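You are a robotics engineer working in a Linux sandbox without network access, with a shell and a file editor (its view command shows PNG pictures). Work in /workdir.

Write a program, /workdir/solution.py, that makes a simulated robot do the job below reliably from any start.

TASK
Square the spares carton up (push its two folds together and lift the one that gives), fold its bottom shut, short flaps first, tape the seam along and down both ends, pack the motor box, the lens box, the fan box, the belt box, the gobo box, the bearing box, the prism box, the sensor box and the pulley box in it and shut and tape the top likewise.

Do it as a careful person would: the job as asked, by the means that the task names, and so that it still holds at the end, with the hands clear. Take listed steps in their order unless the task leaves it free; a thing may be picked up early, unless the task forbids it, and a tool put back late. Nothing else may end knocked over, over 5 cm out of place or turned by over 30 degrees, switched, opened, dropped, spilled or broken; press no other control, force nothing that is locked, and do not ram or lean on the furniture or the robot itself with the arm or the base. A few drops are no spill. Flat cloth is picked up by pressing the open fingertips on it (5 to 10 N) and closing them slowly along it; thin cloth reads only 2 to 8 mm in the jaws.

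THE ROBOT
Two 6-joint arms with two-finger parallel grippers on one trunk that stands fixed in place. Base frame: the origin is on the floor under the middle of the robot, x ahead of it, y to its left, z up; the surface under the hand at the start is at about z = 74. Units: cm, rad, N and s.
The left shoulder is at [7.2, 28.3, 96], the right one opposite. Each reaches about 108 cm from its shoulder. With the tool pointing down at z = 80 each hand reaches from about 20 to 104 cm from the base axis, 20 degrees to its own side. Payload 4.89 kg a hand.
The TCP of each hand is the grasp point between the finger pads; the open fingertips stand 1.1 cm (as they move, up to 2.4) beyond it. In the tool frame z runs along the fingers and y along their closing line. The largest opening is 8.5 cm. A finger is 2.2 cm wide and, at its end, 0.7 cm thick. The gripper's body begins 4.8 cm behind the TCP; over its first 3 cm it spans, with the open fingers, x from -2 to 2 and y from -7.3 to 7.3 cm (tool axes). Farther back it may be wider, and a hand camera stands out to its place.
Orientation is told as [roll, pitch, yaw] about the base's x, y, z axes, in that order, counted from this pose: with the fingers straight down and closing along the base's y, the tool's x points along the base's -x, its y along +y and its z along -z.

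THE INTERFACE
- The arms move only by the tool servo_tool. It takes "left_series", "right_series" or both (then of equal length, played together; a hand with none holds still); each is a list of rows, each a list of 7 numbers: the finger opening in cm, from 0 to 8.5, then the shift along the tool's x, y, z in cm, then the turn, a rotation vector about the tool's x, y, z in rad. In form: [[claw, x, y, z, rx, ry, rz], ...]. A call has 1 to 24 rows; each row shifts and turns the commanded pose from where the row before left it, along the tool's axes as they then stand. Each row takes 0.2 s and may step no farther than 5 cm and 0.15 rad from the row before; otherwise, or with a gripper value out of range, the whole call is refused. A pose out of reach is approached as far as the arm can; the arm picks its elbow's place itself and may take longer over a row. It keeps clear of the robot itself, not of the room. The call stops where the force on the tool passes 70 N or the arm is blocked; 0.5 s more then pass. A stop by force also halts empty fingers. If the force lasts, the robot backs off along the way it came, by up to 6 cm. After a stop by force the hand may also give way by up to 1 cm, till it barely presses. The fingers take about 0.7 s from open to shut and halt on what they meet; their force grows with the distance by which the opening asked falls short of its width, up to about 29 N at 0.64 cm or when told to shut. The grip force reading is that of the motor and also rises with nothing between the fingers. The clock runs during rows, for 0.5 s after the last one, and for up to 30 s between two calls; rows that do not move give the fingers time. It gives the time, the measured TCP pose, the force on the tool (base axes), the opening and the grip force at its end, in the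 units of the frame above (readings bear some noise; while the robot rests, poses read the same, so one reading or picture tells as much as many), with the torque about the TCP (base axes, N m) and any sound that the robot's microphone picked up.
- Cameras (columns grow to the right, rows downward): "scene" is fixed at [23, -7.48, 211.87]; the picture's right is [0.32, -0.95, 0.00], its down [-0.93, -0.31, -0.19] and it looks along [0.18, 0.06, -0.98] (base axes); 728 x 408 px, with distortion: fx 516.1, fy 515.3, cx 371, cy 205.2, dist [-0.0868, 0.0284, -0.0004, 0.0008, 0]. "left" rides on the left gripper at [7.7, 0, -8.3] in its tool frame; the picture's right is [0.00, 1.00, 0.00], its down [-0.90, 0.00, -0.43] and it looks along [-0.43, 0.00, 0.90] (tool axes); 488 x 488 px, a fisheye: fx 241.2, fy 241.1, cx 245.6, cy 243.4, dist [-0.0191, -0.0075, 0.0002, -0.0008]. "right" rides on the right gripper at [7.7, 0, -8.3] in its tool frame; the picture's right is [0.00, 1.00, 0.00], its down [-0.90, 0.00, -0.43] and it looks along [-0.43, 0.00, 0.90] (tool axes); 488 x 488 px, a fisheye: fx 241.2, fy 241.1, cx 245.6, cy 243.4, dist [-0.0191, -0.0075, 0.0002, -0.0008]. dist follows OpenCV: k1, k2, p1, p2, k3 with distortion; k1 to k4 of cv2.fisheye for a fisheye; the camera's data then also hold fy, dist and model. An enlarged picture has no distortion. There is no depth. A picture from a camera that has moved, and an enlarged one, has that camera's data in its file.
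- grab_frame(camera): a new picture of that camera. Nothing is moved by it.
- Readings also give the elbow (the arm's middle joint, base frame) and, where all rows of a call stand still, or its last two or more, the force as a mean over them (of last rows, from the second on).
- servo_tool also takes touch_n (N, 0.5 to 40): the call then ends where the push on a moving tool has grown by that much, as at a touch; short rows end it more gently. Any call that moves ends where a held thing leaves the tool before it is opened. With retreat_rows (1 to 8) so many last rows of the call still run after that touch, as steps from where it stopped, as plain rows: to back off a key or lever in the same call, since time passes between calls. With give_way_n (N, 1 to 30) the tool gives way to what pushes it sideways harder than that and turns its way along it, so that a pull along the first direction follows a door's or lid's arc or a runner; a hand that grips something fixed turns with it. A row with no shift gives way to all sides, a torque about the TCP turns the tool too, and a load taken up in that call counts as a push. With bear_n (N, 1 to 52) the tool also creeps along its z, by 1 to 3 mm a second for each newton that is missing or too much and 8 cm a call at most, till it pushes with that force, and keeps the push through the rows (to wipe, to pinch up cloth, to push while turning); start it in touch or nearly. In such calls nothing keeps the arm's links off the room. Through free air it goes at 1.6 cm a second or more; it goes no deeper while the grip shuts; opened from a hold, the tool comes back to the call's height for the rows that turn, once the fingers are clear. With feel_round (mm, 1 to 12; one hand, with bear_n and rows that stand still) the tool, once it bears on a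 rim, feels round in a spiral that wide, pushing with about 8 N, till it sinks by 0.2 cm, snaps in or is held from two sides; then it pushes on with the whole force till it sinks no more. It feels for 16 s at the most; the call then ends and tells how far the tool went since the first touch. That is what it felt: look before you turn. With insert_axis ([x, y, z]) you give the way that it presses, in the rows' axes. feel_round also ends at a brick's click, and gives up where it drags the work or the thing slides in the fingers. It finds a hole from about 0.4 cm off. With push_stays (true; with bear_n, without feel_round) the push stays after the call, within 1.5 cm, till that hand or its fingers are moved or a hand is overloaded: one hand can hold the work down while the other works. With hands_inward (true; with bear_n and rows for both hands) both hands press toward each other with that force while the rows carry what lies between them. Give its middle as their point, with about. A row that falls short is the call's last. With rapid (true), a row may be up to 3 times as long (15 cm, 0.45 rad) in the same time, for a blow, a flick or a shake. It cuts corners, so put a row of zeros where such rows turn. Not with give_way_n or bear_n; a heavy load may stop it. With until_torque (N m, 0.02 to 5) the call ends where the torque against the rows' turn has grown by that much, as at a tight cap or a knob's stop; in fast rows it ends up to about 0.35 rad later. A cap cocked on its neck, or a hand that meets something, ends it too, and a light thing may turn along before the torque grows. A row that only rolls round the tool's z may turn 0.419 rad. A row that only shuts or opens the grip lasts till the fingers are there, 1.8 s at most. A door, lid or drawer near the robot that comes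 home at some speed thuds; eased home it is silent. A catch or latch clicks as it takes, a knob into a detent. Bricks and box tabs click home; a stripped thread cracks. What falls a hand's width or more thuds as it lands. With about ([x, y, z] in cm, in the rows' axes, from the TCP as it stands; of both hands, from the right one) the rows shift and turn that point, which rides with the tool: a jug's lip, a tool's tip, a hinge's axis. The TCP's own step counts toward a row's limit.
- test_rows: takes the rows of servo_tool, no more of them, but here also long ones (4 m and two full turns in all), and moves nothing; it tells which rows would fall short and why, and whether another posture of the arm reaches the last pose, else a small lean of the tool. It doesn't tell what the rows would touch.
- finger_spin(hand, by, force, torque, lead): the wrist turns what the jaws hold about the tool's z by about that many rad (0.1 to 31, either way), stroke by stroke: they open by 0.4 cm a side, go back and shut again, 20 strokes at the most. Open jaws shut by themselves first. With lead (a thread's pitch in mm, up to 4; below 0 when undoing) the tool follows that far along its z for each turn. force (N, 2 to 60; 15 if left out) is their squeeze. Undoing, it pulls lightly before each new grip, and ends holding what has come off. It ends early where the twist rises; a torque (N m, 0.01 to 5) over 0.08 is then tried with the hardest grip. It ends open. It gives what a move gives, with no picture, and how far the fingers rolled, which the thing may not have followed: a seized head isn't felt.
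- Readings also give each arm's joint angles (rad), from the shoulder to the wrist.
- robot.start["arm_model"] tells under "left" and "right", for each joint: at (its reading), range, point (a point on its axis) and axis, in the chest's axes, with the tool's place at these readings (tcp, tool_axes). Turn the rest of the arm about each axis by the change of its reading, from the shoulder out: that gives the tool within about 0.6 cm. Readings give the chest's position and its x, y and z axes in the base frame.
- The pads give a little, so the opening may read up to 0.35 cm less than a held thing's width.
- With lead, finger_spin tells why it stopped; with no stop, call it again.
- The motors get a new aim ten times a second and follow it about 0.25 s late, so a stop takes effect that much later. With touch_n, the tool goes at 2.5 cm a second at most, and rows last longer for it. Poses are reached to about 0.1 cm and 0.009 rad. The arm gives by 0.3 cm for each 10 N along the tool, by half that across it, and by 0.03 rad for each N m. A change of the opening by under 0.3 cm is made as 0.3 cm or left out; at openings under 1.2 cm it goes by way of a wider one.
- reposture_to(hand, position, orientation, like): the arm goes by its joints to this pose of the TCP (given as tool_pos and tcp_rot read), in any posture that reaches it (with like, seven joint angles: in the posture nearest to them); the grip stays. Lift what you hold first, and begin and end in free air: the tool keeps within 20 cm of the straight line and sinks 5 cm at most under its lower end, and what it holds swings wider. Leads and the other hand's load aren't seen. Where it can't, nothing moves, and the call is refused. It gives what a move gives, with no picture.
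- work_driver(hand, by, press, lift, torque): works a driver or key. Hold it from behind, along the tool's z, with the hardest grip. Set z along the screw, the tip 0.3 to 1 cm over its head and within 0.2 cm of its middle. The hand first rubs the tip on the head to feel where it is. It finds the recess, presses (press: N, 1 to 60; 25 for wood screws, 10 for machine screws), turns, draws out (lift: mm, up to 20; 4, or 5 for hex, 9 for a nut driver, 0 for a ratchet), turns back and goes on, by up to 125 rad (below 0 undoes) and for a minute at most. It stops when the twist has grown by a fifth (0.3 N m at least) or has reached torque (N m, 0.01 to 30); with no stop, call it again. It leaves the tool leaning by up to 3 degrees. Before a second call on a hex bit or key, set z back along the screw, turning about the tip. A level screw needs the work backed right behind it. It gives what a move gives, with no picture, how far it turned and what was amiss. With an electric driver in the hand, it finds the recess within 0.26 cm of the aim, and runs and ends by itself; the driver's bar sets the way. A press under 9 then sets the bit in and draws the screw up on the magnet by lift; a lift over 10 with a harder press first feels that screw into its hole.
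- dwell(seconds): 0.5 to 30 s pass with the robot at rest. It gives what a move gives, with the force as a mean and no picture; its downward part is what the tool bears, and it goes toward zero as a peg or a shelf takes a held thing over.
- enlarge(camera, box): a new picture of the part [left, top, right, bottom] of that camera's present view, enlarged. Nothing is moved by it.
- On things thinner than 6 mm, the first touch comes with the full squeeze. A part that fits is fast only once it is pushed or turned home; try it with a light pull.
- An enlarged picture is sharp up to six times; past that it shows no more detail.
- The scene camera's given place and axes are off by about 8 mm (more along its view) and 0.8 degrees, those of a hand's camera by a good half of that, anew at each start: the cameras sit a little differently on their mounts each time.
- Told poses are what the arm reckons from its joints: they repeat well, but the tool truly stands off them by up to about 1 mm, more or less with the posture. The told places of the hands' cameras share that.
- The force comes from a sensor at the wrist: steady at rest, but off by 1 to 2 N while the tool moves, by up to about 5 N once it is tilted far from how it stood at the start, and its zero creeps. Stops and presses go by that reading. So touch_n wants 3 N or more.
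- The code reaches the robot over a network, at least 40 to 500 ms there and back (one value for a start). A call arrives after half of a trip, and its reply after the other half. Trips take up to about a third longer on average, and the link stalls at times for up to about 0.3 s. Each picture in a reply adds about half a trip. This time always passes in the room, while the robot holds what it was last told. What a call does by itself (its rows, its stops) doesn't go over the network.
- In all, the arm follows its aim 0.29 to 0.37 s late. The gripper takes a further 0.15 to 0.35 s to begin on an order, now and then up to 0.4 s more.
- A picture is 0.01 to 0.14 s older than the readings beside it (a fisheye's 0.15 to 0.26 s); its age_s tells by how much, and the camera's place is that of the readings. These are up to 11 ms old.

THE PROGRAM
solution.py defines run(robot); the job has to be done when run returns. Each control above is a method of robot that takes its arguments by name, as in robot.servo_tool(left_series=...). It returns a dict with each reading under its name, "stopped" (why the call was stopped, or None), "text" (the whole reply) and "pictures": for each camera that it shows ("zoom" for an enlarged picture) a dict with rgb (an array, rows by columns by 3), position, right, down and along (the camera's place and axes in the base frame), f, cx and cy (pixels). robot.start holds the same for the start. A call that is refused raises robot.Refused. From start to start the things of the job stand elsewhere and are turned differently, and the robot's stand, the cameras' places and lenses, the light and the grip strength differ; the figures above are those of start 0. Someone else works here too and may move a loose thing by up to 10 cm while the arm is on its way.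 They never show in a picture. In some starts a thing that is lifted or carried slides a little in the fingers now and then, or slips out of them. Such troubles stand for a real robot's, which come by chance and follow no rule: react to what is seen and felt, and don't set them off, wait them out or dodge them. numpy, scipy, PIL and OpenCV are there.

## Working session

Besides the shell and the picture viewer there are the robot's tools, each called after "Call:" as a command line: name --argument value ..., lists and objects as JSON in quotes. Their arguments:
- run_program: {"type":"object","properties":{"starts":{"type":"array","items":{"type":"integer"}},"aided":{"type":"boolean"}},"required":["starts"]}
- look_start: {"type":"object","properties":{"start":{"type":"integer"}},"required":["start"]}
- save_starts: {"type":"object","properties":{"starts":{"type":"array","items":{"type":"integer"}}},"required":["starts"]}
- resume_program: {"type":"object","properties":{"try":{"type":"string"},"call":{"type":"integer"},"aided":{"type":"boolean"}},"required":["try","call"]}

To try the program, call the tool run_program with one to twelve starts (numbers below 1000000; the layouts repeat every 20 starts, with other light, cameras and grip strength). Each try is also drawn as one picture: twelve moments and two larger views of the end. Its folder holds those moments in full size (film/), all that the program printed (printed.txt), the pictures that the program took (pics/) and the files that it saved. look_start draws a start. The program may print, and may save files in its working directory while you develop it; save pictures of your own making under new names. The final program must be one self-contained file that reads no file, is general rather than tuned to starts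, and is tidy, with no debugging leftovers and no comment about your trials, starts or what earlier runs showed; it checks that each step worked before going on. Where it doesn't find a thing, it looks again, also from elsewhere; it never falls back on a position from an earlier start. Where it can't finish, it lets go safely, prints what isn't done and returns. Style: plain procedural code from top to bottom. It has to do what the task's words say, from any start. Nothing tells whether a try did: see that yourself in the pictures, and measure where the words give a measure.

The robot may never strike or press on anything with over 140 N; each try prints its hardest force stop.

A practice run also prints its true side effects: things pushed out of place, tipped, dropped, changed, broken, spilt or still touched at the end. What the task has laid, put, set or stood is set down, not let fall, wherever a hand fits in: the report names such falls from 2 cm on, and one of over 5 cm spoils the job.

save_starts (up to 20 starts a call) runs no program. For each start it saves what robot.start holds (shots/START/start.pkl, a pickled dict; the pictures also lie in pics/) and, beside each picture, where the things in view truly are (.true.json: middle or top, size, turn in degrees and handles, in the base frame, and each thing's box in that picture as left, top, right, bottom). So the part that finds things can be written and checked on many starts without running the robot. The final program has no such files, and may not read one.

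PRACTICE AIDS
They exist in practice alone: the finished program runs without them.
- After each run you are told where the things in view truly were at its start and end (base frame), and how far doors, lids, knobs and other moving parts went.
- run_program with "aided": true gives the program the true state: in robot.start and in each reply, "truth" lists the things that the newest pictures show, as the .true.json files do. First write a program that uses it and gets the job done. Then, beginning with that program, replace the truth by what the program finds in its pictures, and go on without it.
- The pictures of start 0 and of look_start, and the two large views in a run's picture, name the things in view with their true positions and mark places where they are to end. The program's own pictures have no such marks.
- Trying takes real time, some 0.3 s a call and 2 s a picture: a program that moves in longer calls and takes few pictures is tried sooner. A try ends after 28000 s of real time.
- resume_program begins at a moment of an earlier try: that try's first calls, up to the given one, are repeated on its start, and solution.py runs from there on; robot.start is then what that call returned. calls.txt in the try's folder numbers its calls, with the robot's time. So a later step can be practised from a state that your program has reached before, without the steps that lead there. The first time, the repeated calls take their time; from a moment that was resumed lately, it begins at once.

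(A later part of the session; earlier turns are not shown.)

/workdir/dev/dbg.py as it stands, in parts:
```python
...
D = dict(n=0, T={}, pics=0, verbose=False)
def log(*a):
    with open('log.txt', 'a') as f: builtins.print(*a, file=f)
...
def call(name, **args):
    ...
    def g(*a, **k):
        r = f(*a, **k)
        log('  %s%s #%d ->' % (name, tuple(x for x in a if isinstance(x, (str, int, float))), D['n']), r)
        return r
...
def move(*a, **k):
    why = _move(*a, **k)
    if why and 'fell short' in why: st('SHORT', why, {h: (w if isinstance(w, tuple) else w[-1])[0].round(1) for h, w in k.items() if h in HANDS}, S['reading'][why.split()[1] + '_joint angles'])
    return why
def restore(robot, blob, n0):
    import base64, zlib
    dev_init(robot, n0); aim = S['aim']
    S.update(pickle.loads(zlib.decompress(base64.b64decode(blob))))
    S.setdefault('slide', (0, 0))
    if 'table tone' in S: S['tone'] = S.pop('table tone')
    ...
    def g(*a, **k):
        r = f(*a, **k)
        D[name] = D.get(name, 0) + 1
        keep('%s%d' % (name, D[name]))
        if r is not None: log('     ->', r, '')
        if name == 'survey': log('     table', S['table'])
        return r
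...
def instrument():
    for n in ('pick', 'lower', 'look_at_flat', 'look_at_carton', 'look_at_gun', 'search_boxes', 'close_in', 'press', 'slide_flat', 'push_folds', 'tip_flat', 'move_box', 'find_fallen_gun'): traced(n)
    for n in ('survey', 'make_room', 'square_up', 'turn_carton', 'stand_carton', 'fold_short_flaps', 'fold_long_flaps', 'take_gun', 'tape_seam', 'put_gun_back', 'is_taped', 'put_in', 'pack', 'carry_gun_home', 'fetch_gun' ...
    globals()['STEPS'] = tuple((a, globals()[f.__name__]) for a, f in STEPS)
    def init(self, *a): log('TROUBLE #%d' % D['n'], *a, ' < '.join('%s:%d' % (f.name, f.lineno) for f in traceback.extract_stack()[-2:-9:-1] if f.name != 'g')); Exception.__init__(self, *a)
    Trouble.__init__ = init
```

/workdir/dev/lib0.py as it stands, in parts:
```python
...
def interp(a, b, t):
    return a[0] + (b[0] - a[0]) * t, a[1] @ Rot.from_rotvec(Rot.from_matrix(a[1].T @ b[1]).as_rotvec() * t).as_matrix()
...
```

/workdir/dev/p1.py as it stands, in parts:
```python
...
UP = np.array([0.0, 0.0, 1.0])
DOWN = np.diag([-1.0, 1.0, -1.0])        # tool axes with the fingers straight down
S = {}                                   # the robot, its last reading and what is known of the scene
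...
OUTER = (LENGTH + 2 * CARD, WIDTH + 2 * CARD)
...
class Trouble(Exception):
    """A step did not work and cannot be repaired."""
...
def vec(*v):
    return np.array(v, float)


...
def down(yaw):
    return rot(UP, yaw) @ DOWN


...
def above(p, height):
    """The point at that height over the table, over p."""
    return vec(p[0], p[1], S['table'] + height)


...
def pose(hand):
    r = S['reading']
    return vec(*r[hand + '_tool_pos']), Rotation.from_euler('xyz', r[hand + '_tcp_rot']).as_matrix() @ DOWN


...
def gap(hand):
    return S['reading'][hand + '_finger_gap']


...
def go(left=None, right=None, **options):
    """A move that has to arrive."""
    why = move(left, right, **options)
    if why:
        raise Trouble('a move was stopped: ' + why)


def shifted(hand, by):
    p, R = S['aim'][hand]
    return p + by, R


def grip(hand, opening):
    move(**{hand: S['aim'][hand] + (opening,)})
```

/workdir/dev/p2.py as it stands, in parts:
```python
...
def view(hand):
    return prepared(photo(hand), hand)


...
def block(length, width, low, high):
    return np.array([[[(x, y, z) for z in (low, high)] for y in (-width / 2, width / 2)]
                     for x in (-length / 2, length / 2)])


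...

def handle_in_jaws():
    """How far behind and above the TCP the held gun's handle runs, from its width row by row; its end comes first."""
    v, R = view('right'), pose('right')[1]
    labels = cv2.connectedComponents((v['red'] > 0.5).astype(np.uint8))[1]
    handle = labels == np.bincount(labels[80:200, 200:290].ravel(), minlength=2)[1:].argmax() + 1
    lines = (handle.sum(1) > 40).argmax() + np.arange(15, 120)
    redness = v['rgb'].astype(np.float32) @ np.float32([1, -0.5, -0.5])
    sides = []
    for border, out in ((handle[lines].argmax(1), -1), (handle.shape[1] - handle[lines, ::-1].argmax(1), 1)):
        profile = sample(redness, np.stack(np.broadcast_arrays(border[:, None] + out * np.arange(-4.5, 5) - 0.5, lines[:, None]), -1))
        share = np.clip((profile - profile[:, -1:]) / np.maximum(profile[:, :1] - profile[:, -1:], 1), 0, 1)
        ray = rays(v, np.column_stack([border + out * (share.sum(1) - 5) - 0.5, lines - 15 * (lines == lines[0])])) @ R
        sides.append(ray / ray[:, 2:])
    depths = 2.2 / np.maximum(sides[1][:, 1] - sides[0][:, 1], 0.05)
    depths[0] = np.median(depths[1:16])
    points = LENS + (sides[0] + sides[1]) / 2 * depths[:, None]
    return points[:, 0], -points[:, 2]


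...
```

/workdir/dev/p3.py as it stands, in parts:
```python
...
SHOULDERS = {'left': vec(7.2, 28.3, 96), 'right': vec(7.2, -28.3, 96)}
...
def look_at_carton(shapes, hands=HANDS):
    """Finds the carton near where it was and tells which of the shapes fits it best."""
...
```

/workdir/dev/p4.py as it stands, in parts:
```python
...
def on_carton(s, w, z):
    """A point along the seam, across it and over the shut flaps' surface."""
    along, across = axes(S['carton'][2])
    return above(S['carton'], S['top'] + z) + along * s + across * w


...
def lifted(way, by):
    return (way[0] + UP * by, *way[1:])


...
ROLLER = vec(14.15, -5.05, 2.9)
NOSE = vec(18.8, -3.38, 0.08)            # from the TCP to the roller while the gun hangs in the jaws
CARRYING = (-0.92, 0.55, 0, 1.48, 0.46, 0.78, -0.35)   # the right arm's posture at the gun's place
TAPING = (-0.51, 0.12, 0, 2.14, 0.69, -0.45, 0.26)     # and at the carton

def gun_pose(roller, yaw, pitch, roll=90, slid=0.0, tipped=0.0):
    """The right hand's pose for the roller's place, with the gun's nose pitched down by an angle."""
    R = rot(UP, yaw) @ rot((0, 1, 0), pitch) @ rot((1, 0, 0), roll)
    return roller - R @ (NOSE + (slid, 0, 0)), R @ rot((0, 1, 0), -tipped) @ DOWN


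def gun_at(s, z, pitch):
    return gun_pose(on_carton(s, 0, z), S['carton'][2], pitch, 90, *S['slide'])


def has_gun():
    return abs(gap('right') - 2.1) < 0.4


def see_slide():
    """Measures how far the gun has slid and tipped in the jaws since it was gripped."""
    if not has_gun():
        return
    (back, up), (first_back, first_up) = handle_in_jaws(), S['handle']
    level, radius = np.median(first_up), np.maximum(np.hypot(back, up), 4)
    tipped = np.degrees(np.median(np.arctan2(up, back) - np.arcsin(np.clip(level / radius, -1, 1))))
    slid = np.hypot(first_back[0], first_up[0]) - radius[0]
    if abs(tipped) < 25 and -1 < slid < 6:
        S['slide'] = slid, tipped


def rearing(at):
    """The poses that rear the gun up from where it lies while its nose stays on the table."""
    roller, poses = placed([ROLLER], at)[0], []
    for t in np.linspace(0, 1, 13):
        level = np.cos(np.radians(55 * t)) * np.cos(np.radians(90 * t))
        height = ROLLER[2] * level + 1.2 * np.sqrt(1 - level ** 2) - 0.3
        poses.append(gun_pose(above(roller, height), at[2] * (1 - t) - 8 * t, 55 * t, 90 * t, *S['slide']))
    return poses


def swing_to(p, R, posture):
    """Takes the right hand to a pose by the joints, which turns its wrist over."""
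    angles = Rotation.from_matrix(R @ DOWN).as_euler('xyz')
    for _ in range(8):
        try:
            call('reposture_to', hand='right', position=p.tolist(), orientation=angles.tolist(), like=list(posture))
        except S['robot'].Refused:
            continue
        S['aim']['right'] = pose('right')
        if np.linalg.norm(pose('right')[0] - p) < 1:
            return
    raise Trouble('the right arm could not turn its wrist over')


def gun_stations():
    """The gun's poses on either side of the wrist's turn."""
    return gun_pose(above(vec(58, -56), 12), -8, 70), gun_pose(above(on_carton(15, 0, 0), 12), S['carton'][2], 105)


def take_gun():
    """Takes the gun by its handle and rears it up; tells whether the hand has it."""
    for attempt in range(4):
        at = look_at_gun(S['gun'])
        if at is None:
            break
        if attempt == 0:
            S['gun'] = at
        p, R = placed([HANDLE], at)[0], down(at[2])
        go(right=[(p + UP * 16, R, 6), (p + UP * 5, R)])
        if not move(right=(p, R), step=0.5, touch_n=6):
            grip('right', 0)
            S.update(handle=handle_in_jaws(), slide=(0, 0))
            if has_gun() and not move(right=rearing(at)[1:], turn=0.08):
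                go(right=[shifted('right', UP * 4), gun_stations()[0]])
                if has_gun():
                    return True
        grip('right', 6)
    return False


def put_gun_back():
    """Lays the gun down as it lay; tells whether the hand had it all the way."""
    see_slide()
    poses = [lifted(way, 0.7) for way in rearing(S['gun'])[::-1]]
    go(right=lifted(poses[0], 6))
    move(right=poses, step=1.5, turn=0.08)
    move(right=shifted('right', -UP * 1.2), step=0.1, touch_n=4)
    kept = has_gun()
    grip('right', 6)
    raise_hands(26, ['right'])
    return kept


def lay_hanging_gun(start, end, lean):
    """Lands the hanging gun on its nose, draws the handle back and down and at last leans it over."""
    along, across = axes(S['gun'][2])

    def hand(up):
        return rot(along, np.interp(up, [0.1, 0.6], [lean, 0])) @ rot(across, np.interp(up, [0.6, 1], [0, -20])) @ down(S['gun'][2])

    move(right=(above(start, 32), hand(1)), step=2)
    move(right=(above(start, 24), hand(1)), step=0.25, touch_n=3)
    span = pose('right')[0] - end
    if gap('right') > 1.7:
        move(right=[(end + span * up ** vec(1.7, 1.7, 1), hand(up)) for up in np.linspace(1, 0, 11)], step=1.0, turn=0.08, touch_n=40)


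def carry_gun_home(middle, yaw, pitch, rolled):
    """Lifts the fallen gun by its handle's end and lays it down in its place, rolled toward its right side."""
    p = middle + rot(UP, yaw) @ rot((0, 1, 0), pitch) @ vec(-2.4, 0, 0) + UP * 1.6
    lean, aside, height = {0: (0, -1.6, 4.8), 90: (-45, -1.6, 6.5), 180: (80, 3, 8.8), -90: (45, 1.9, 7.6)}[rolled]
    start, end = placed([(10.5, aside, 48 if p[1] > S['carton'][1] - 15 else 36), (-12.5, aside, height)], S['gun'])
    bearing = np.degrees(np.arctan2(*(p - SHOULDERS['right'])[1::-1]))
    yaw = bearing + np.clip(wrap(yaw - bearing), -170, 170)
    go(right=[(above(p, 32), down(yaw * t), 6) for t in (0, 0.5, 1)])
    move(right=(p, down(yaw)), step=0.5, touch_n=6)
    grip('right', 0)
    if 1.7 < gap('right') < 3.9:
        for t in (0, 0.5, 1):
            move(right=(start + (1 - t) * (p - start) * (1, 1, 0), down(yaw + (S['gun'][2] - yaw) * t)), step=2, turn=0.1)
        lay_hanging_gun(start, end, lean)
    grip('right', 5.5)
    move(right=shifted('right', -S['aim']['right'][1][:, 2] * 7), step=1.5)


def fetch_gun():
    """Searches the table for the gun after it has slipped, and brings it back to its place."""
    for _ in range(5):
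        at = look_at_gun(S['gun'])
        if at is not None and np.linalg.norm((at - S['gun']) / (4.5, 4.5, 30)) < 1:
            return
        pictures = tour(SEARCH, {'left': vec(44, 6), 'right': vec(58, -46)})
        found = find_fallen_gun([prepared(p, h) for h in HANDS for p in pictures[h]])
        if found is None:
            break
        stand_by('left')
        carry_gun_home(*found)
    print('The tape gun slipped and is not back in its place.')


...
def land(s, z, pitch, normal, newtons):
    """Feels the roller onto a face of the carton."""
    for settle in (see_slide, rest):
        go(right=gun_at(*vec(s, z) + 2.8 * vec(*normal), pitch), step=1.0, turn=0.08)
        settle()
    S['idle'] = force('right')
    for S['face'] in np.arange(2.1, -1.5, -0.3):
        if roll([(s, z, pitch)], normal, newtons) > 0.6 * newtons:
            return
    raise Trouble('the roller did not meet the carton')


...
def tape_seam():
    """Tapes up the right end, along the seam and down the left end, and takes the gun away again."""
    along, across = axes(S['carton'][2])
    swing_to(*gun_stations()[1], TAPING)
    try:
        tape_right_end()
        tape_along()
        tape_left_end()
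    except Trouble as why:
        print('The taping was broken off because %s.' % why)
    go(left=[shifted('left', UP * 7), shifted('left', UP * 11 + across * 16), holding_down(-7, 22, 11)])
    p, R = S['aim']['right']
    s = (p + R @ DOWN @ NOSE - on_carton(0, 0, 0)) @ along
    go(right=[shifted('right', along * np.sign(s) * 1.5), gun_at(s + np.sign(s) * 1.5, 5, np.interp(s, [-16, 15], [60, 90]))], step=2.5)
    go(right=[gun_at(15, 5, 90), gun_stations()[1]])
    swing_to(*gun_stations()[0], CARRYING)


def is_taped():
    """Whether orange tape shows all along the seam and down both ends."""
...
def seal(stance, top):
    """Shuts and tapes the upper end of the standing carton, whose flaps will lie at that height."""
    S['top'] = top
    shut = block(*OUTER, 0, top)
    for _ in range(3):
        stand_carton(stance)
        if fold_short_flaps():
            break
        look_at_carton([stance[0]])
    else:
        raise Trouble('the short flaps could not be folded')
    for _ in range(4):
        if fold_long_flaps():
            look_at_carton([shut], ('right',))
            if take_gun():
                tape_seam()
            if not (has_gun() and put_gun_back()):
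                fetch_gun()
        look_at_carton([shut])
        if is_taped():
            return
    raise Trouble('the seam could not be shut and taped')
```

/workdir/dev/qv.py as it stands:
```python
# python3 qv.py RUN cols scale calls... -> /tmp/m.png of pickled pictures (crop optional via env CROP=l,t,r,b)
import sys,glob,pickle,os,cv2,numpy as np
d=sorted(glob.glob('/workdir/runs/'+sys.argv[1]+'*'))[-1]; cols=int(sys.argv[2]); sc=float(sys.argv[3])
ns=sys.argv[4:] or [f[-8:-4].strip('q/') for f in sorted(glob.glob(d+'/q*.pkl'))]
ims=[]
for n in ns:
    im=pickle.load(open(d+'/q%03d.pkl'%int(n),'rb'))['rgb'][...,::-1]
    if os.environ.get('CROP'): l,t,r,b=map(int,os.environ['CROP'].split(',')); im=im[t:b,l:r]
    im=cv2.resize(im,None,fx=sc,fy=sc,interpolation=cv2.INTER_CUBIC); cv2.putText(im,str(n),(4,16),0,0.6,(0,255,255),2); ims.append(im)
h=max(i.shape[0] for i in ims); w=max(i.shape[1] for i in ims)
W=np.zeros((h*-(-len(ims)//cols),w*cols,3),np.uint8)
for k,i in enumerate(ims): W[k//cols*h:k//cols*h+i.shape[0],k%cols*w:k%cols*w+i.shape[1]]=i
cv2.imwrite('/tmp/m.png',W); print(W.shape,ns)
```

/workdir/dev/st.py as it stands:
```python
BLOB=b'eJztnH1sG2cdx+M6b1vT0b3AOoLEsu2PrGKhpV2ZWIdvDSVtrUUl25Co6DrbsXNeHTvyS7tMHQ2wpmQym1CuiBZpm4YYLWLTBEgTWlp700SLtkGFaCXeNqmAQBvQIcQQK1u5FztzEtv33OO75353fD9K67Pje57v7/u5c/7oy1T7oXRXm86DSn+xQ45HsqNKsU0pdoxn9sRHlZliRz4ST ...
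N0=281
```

View /tmp/m.png

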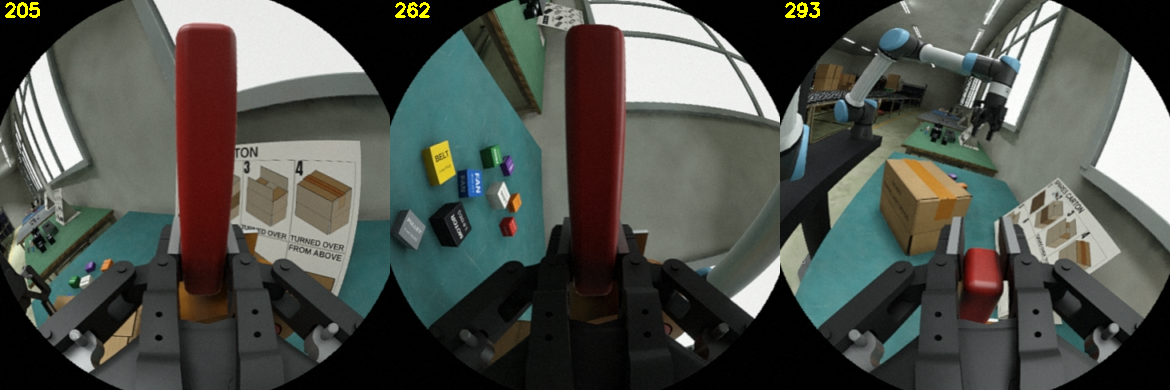

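View /workdir/runs/089_start133/film.png

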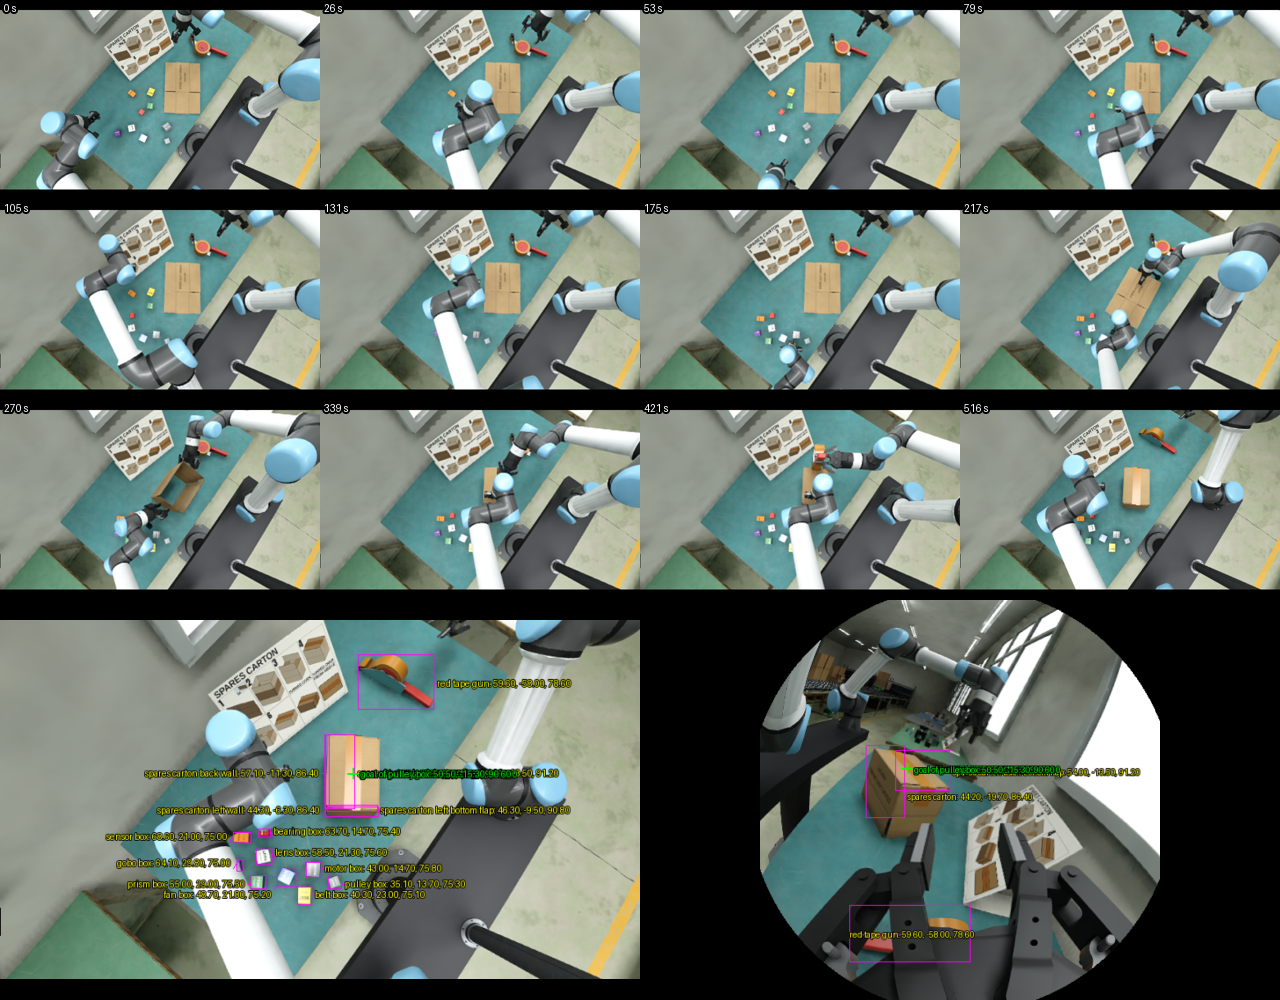

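```bash
cd /workdir/dev; python3 - <<'EOF'
s=open('p2.py').read()
old=s[s.index('def handle_in_jaws():'):s.index('    redness = v[')]
new='''def handle_in_jaws():
    """How far behind and above the TCP the held gun's handle runs, from its width row by row; its end comes first.

    None if hardly any of it stands out behind the jaws."""
    v, R = view('right'), pose('right')[1]
    labels = cv2.connectedComponents((v['red'] > 0.5).astype(np.uint8))[1]
    counts = np.bincount(labels[80:260, 220:270].ravel(), minlength=2)[1:]
    handle = labels == counts.argmax() + 1
    lines = (handle.sum(1) > 40).argmax() + np.arange(15, 120)
    lines = lines[lines < 295]
    if counts.max() < 300 or len(lines) < 20:
        return None
'''
s=s.replace(old,new); open('p2.py','w').write(s)

s=open('p4.py').read()
s=s.replace('''NOSE = vec(18.8, -3.38, 0.08)            # from the TCP to the roller while the gun hangs in the jaws
''','''NOSE = vec(18.8, -3.38, 0.08)            # from the TCP to the roller while the gun hangs in the jaws
FULL_SLIDE = 11.0                        # how far the gun can slide before it leaves the jaws
''')
old=s[s.index('def see_slide():'):s.index('def rearing(')]
new='''def see_slide():
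    """Measures how far the gun has slid and tipped in the jaws since it was gripped."""
    if not has_gun():
        return
    handle = handle_in_jaws()
    if handle is None:
        S['slide'] = FULL_SLIDE, 0
        return
    (back, up), (first_back, first_up) = handle, S['handle']
    level, radius = np.median(first_up), np.maximum(np.hypot(back, up), 2.5)
    tipped = np.degrees(np.median(np.arctan2(up, back) - np.arcsin(np.clip(level / radius, -1, 1))))
    slid = np.hypot(first_back[0], first_up[0]) - radius[0]
    if abs(tipped) < 35 and slid > -3:
        S['slide'] = slid, tipped


'''
s=s.replace(old,new)
s=s.replace('''    return gun_pose(above(vec(58, -56), 12), -8, 70), gun_pose(above(on_carton(15, 0, 0), 12), S['carton'][2], 105)
''','''    height = 12 + max(S['slide'][0], 0)
    return gun_pose(above(vec(58, -56), height), -8, 70), gun_pose(above(on_carton(15, 0, 0), height), S['carton'][2], 105)
''')
s=s.replace("if has_gun() and not move(right=rearing(at)[1:], turn=0.08):","if has_gun() and S['handle'] and not move(right=rearing(at)[1:], turn=0.08):")
old=s[s.index('def put_gun_back():'):s.index('def lay_hanging_gun(')]
new='''def put_gun_back():
    """Lays the gun down as it lay."""
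    see_slide()
    poses = [lifted(way, 0.7) for way in rearing(S['gun'])[::-1]]
    if not move(right=lifted(poses[0], 6)):
        move(right=poses, step=1.5, turn=0.08)
        move(right=shifted('right', -UP * 1.2), step=0.1, touch_n=4)
    release_gun()


'''
s=s.replace(old,'''def release_gun():
    grip('right', 5.5)
    move(right=shifted('right', -S['aim']['right'][1][:, 2] * 7), step=1.5)


'''+new)
old=s[s.index("    go(right=[(above(p, 32), down(yaw * t), 6)"):s.index('def fetch_gun(')]
new='''    near = SHOULDERS['right'] + (p - SHOULDERS['right']) * min(82 / np.linalg.norm((p - SHOULDERS['right'])[:2]), 1)
    if move(right=[(above(near, 32), down(yaw * t), 6) for t in (0, 0.5, 1)] + [(p + UP * 12, down(yaw))]):
        return
    move(right=(p, down(yaw)), step=0.5, touch_n=6)
    grip('right', 0)
    if 1.7 < gap('right') < 3.9:
        for t in (0, 0.5, 1):
            move(right=(start + (1 - t) * (near - start) * (1, 1, 0), down(yaw + (S['gun'][2] - yaw) * t)), step=2, turn=0.1)
        lay_hanging_gun(start, end, lean)
    release_gun()


'''
s=s.replace(old,new)
s=s.replace('''    """Searches the table for the gun after it has slipped, and brings it back to its place."""''','''    """Checks that the gun lies in its place; if not, searches the table for it and brings it back."""''')
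s=s.replace('''    for settle in (see_slide, rest):
        go(right=gun_at(*vec(s, z) + 2.8 * vec(*normal), pitch), step=1.0, turn=0.08)
        settle()
''','''    for settle in (see_slide, rest):
        if S['slide'][0] == FULL_SLIDE:
            raise Trouble('the tape gun slid too far in the jaws')
        go(right=gun_at(*vec(s, z) + 2.8 * vec(*normal), pitch), step=1.0, turn=0.08)
        settle()
''')
s=s.replace('''    swing_to(*gun_stations()[1], TAPING)
    try:
''','''    swing_to(*gun_stations()[1], TAPING)
    see_slide()
    try:
''')
s=s.replace('''    go(right=[gun_at(15, 5, 90), gun_stations()[1]])
    swing_to(''','''    see_slide()
    go(right=[gun_at(15, 5, 90), gun_stations()[1]])
    swing_to(''')
s=s.replace('''            if not (has_gun() and put_gun_back()):
                fetch_gun()
''','''            if has_gun():
                put_gun_back()
            fetch_gun()
''')
open('p4.py','w').write(s)
EOF
grep -n "def tape_seam" -A22 p4.py
```

```text
321:def tape_seam():
322-    """Tapes up the right end, along the seam and down the left end, and takes the gun away again."""
323-    along, across = axes(S['carton'][2])
324-    swing_to(*gun_stations()[1], TAPING)
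325-    see_slide()
326-    try:
327-        tape_right_end()
328-        tape_along()
329-        tape_left_end()
330-    except Trouble as why:
331-        print('The taping was broken off because %s.' % why)
332-    go(left=[shifted('left', UP * 7), shifted('left', UP * 11 + across * 16), holding_down(-7, 22, 11)])
333-    p, R = S['aim']['right']
334-    s = (p + R @ DOWN @ NOSE - on_carton(0, 0, 0)) @ along
335-    go(right=[shifted('right', along * np.sign(s) * 1.5), gun_at(s + np.sign(s) * 1.5, 5, np.interp(s, [-16, 15], [60, 90]))], step=2.5)
336-    see_slide()
337-    go(right=[gun_at(15, 5, 90), gun_stations()[1]])
338-    swing_to(*gun_stations()[0], CARRYING)
339-
340-
341-def is_taped():
342-    """Whether orange tape shows all along the seam and down both ends."""
343-    move(left=viewpoint(on_carton(-END, 0, -4), -75, 55, 24), right=viewpoint(on_carton(END, 0, -4), 95, 55, 24))
```

```bash
cd /workdir/dev; python3 - <<'EOF'
s=open('p4.py').read()
old=s[s.index('def swing_to('):s.index('def take_gun(')]
new='''def gun_stations():
    """The gun's poses on either side of the wrist's turn, by the arm's postures there."""
    height = 12 + max(S['slide'][0], 0)
    return {CARRYING: gun_pose(above(vec(58, -56), height), -8, 70),
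            TAPING: gun_pose(above(on_carton(15, 0, 0), height), S['carton'][2], 105)}


def swing(start, end):
    """Takes the gun from one station to the other by the joints, which turns the wrist over."""
    see_slide()
    go(right=gun_stations()[start])
    p, R = gun_stations()[end]
    angles = Rotation.from_matrix(R @ DOWN).as_euler('xyz')
    for _ in range(8):
        try:
            call('reposture_to', hand='right', position=p.tolist(), orientation=angles.tolist(), like=list(end))
        except S['robot'].Refused:
            continue
        S['aim']['right'] = pose('right')
        if np.linalg.norm(pose('right')[0] - p) < 1:
            see_slide()
            return
    raise Trouble('the right arm could not turn its wrist over')


'''
s=s.replace(old,new)
s=s.replace("go(right=[shifted('right', UP * 4), gun_stations()[0]])","go(right=[shifted('right', UP * 4), gun_stations()[CARRYING]])")
s=s.replace('''    """Lays the gun down as it lay."""
    see_slide()
''','''    """Lays the gun down as it lay."""
''')
s=s.replace('''    swing_to(*gun_stations()[1], TAPING)
    see_slide()
''','''    swing(CARRYING, TAPING)
''')
old=s[s.index("    p, R = S['aim']['right']\n    s = (p"):s.index('def is_taped(')]
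new='''    see_slide()
    p, R = S['aim']['right']
    s = (p + R @ DOWN @ (NOSE + (S['slide'][0], 0, 0)) - on_carton(0, 0, 0)) @ along
    go(right=[shifted('right', along * np.sign(s) * 1.5), gun_at(s + np.sign(s) * 1.5, 5, np.interp(s, [-16, 15], [60, 90]))], step=2.5)
    go(right=[gun_at(15, 5, 90), gun_stations()[TAPING]])
    swing(TAPING, CARRYING)


'''
s=s.replace(old,new)
open('p4.py','w').write(s)
EOF
python3 rs.py 089_start133 tape_seam1; cat > t2.py <<'EOF'
def gun(tag):
    view('right'); g = D['last'].get('red tape gun'); log(tag, g and (g['centre'], g['yaw'], g['tilt']), S['gun'])
def run(robot):
    restore(robot, BLOB, N0); instrument()
    try:
        top = S['top']; shut = block(*OUTER, 0, top)
        see_slide(); D['verbose'] = True
        put_gun_back(); D['verbose'] = False
        fetch_gun(); gun('end')
        look_at_carton([shut])
        log('taped', is_taped())
    except Exception: log(traceback.format_exc())
EOF
./mk.sh p1.py p2.py p3.py p4.py p5.py dbg.py st.py t2.py
```

```text
/workdir/runs/089_start133 291
```

Call:
resume_program --try "089_start133" --call 291 --aided true

```text
start 133: the program ran to its end; ended at 546 s after 26 calls; force stops 0; side effects: none; picture: runs/090_start133/film.png
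truly, at the start (base frame, cm): spares carton middle [44.1, -15.8, 74.2], turned -55.0 degrees; motor box middle [40.7, 6.5, 75.8], turned 74.0 degrees; spares carton inside top [40.7, -18.2, 81.8], turned -55.0 degrees; lens box middle [58.5, 21.3, 75.6], turned 140.0 degrees; fan box middle [48.7, 21.8, 75.2], turned -78.0 degrees; belt box middle [63.7, -5.7, 75.1], turned 15.0 degrees; gobo box middle [64.1, 29.8, 75.0], turned -129.0 degrees; bearing box middle [60.1, 8.9, 75.4], turned -85.0 degrees; prism box middle [57.9, 2.3, 75.5], turned 119.0 degrees; sensor box middle [73.6, 3.0, 75.0], turned -89.0 degrees; pulley box middle [35.1, 13.7, 75.3], turned -33.0 degrees; spares carton right top flap middle [61.6, -26.2, 74.4], turned to -0.0 degrees (shut 90.0, open 0.0); carton leaflet middle [86.0, -25.9, 87.3], turned -102.0 degrees; spares carton back top flap middle [59.8, -23.1, 75.1], turned to 0.0 degrees (shut 90.0, open 0.0); spares carton back wall middle [52.8, -28.1, 75.1], turned to 178.0 degrees (shut 90.0, open 0.0); spares carton back bottom flap middle [45.7, -33.0, 75.1], turned to 0.0 degrees (shut 90.0, open 0.0)
truly, at the end (base frame, cm): spares carton middle [44.2, -19.7, 86.4], turned -55.0 degrees; motor box middle [43.0, 14.7, 75.8], turned 125.0 degrees; spares carton inside top [50.5, -15.3, 90.6], turned -55.0 degrees; lens box middle [58.5, 21.3, 75.6], turned 140.0 degrees; fan box middle [48.7, 21.8, 75.2], turned -78.0 degrees; gobo box middle [64.1, 29.8, 75.0], turned -129.0 degrees; bearing box middle [63.7, 14.7, 75.4], turned -55.0 degrees; prism box middle [55.0, 29.0, 75.5], turned 125.0 degrees; sensor box middle [68.6, 21.0, 75.0], turned -55.0 degrees; spares carton left bottom flap middle [46.3, -9.5, 90.8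], turned to 90.0 degrees (shut 90.0, open 0.0); spares carton right bottom flap middle [54.9, -21.5, 90.8], turned to 90.0 degrees (shut 90.0, open 0.0); spares carton left wall middle [44.3, -6.3, 86.4], turned to 87.9 degrees (shut 90.0, open 0.0); spares carton right wall middle [57.0, -24.7, 86.4], turned to 87.9 degrees (shut 90.0, open 0.0); spares carton front bottom flap middle [47.3, -17.5, 91.2], turned to 90.3 degrees (shut 90.0, open 0.0); spares carton back bottom flap middle [54.0, -13.5, 91.2], turned to 90.3 degrees (shut 90.0, open 0.0); spares carton back wall middle [57.1, -11.3, 86.4], turned to 92.1 degrees (shut 90.0, open 0.0)
truly, parts that move: spares carton right top flap turns from 90 (shut) to 0 (open) degrees: -0 at the start, -0 to -0 on the way, -0 at the end; spares carton back top flap turns from 90 (shut) to 0 (open) degrees: 0 at the start, 0 to 0 on the way, 0 at the end; spares carton back wall turns from 90 (shut) to 0 (open) degrees: 178 at the start, 70.1 to 178 on the way, 92.1 at the end; spares carton back bottom flap turns from 90 (shut) to 0 (open) degrees: 0 at the start, 0 to 90.3 on the way, 90.3 at the end; spares carton left top flap turns from 90 (shut) to 0 (open) degrees: 0 at the start, 0 to 0 on the way, 0 at the end; spares carton front top flap turns from 90 (shut) to 0 (open) degrees: 0 at the start, 0 to 0 on the way, 0 at the end; spares carton left wall turns from 90 (shut) to 0 (open) degrees: 2 at the start, 2 to 109.9 on the way, 87.9 at the end; spares carton left bottom flap turns from 90 (shut) to 0 (open) degrees: 0 at the start, 0 to 92.6 on the way, 90 at the end
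```

```bash
cd /workdir/dev; cut -c1-220 ../runs/090_start133/log.txt; python3 qv.py 090_start133 3 0.8
```

```text
   slide #293 11.00 0.0 true 10.92 0.1
#294 servo t509 L [ 65.5   3.  104. ] [-0.5  0.2  0.2] 6.95 R [ 51.8 -55.1 107.8] [-3.1  0.7 -7.9] 2.35  
#295 servo t514 L [ 65.5   3.  104. ] [-0.1  0.2  0.1] 6.95 R [ 39.6 -56.4  91.4] [-2.7  0.8 -3.8] 2.21  
#296 servo t518 L [ 65.5   3.  104. ] [0.  0.1 0.1] 6.95 R [ 36.3 -61.   77.2] [-2.2  1.1 -0.6] 2.16  
#297 servo t521 L [ 65.5   3.  104. ] [-0.2  0.  -0.1] 6.95 R [ 36.3 -61.   76.5] [-1.2  0.6 -1.7] 2.16 stopped in row 11 (right hand): the force on the tool change 
#298 servo t523 L [ 65.5   3.  104. ] [-0.5  0.1  0. ] 6.95 R [ 36.4 -61.   76.5] [-0.8  0.4  0. ] 5.48  
#299 servo t525 L [ 65.5   3.  104. ] [-0.4  0.3 -0.3] 6.95 R [ 36.3 -61.   83.4] [-1.6  0.5 -0.4] 5.48  
== put_gun_back1 at #299 t525 mine [ 51.11 -15.12 -56.13] true [44.2, -19.7, 86.4] -55.0 90 in [50.5, -15.3, 90.6] -55.0 bbf=90 bw=92 lbf=90 lw=88
  look_at_gun() #306 -> [ 50.92 -55.42  14.75]
== fetch_gun1 at #306 t536 mine [ 51.11 -15.12 -56.13] true [44.2, -19.7, 86.4] -55.0 90 in [50.5, -15.3, 90.6] -55.0 bbf=90 bw=92 lbf=90 lw=88
end ([50.8, -55.4, 76.9], 15.0, 0) [ 51.07 -55.63  13.82]
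  look_at_carton() #312 -> 0
== is_taped1 at #317 t546 mine [ 50.67 -15.55 -56.21] true [44.2, -19.7, 86.4] -55.0 90 in [50.5, -15.3, 90.6] -55.0 bbf=90 bw=92 fbf=90 lbf=90 lw=88 rbf=90 rw=88
     -> False 
taped False
(1170, 1170, 3) ['293', '303', '306', '307', '311', '312', '315', '316']
```

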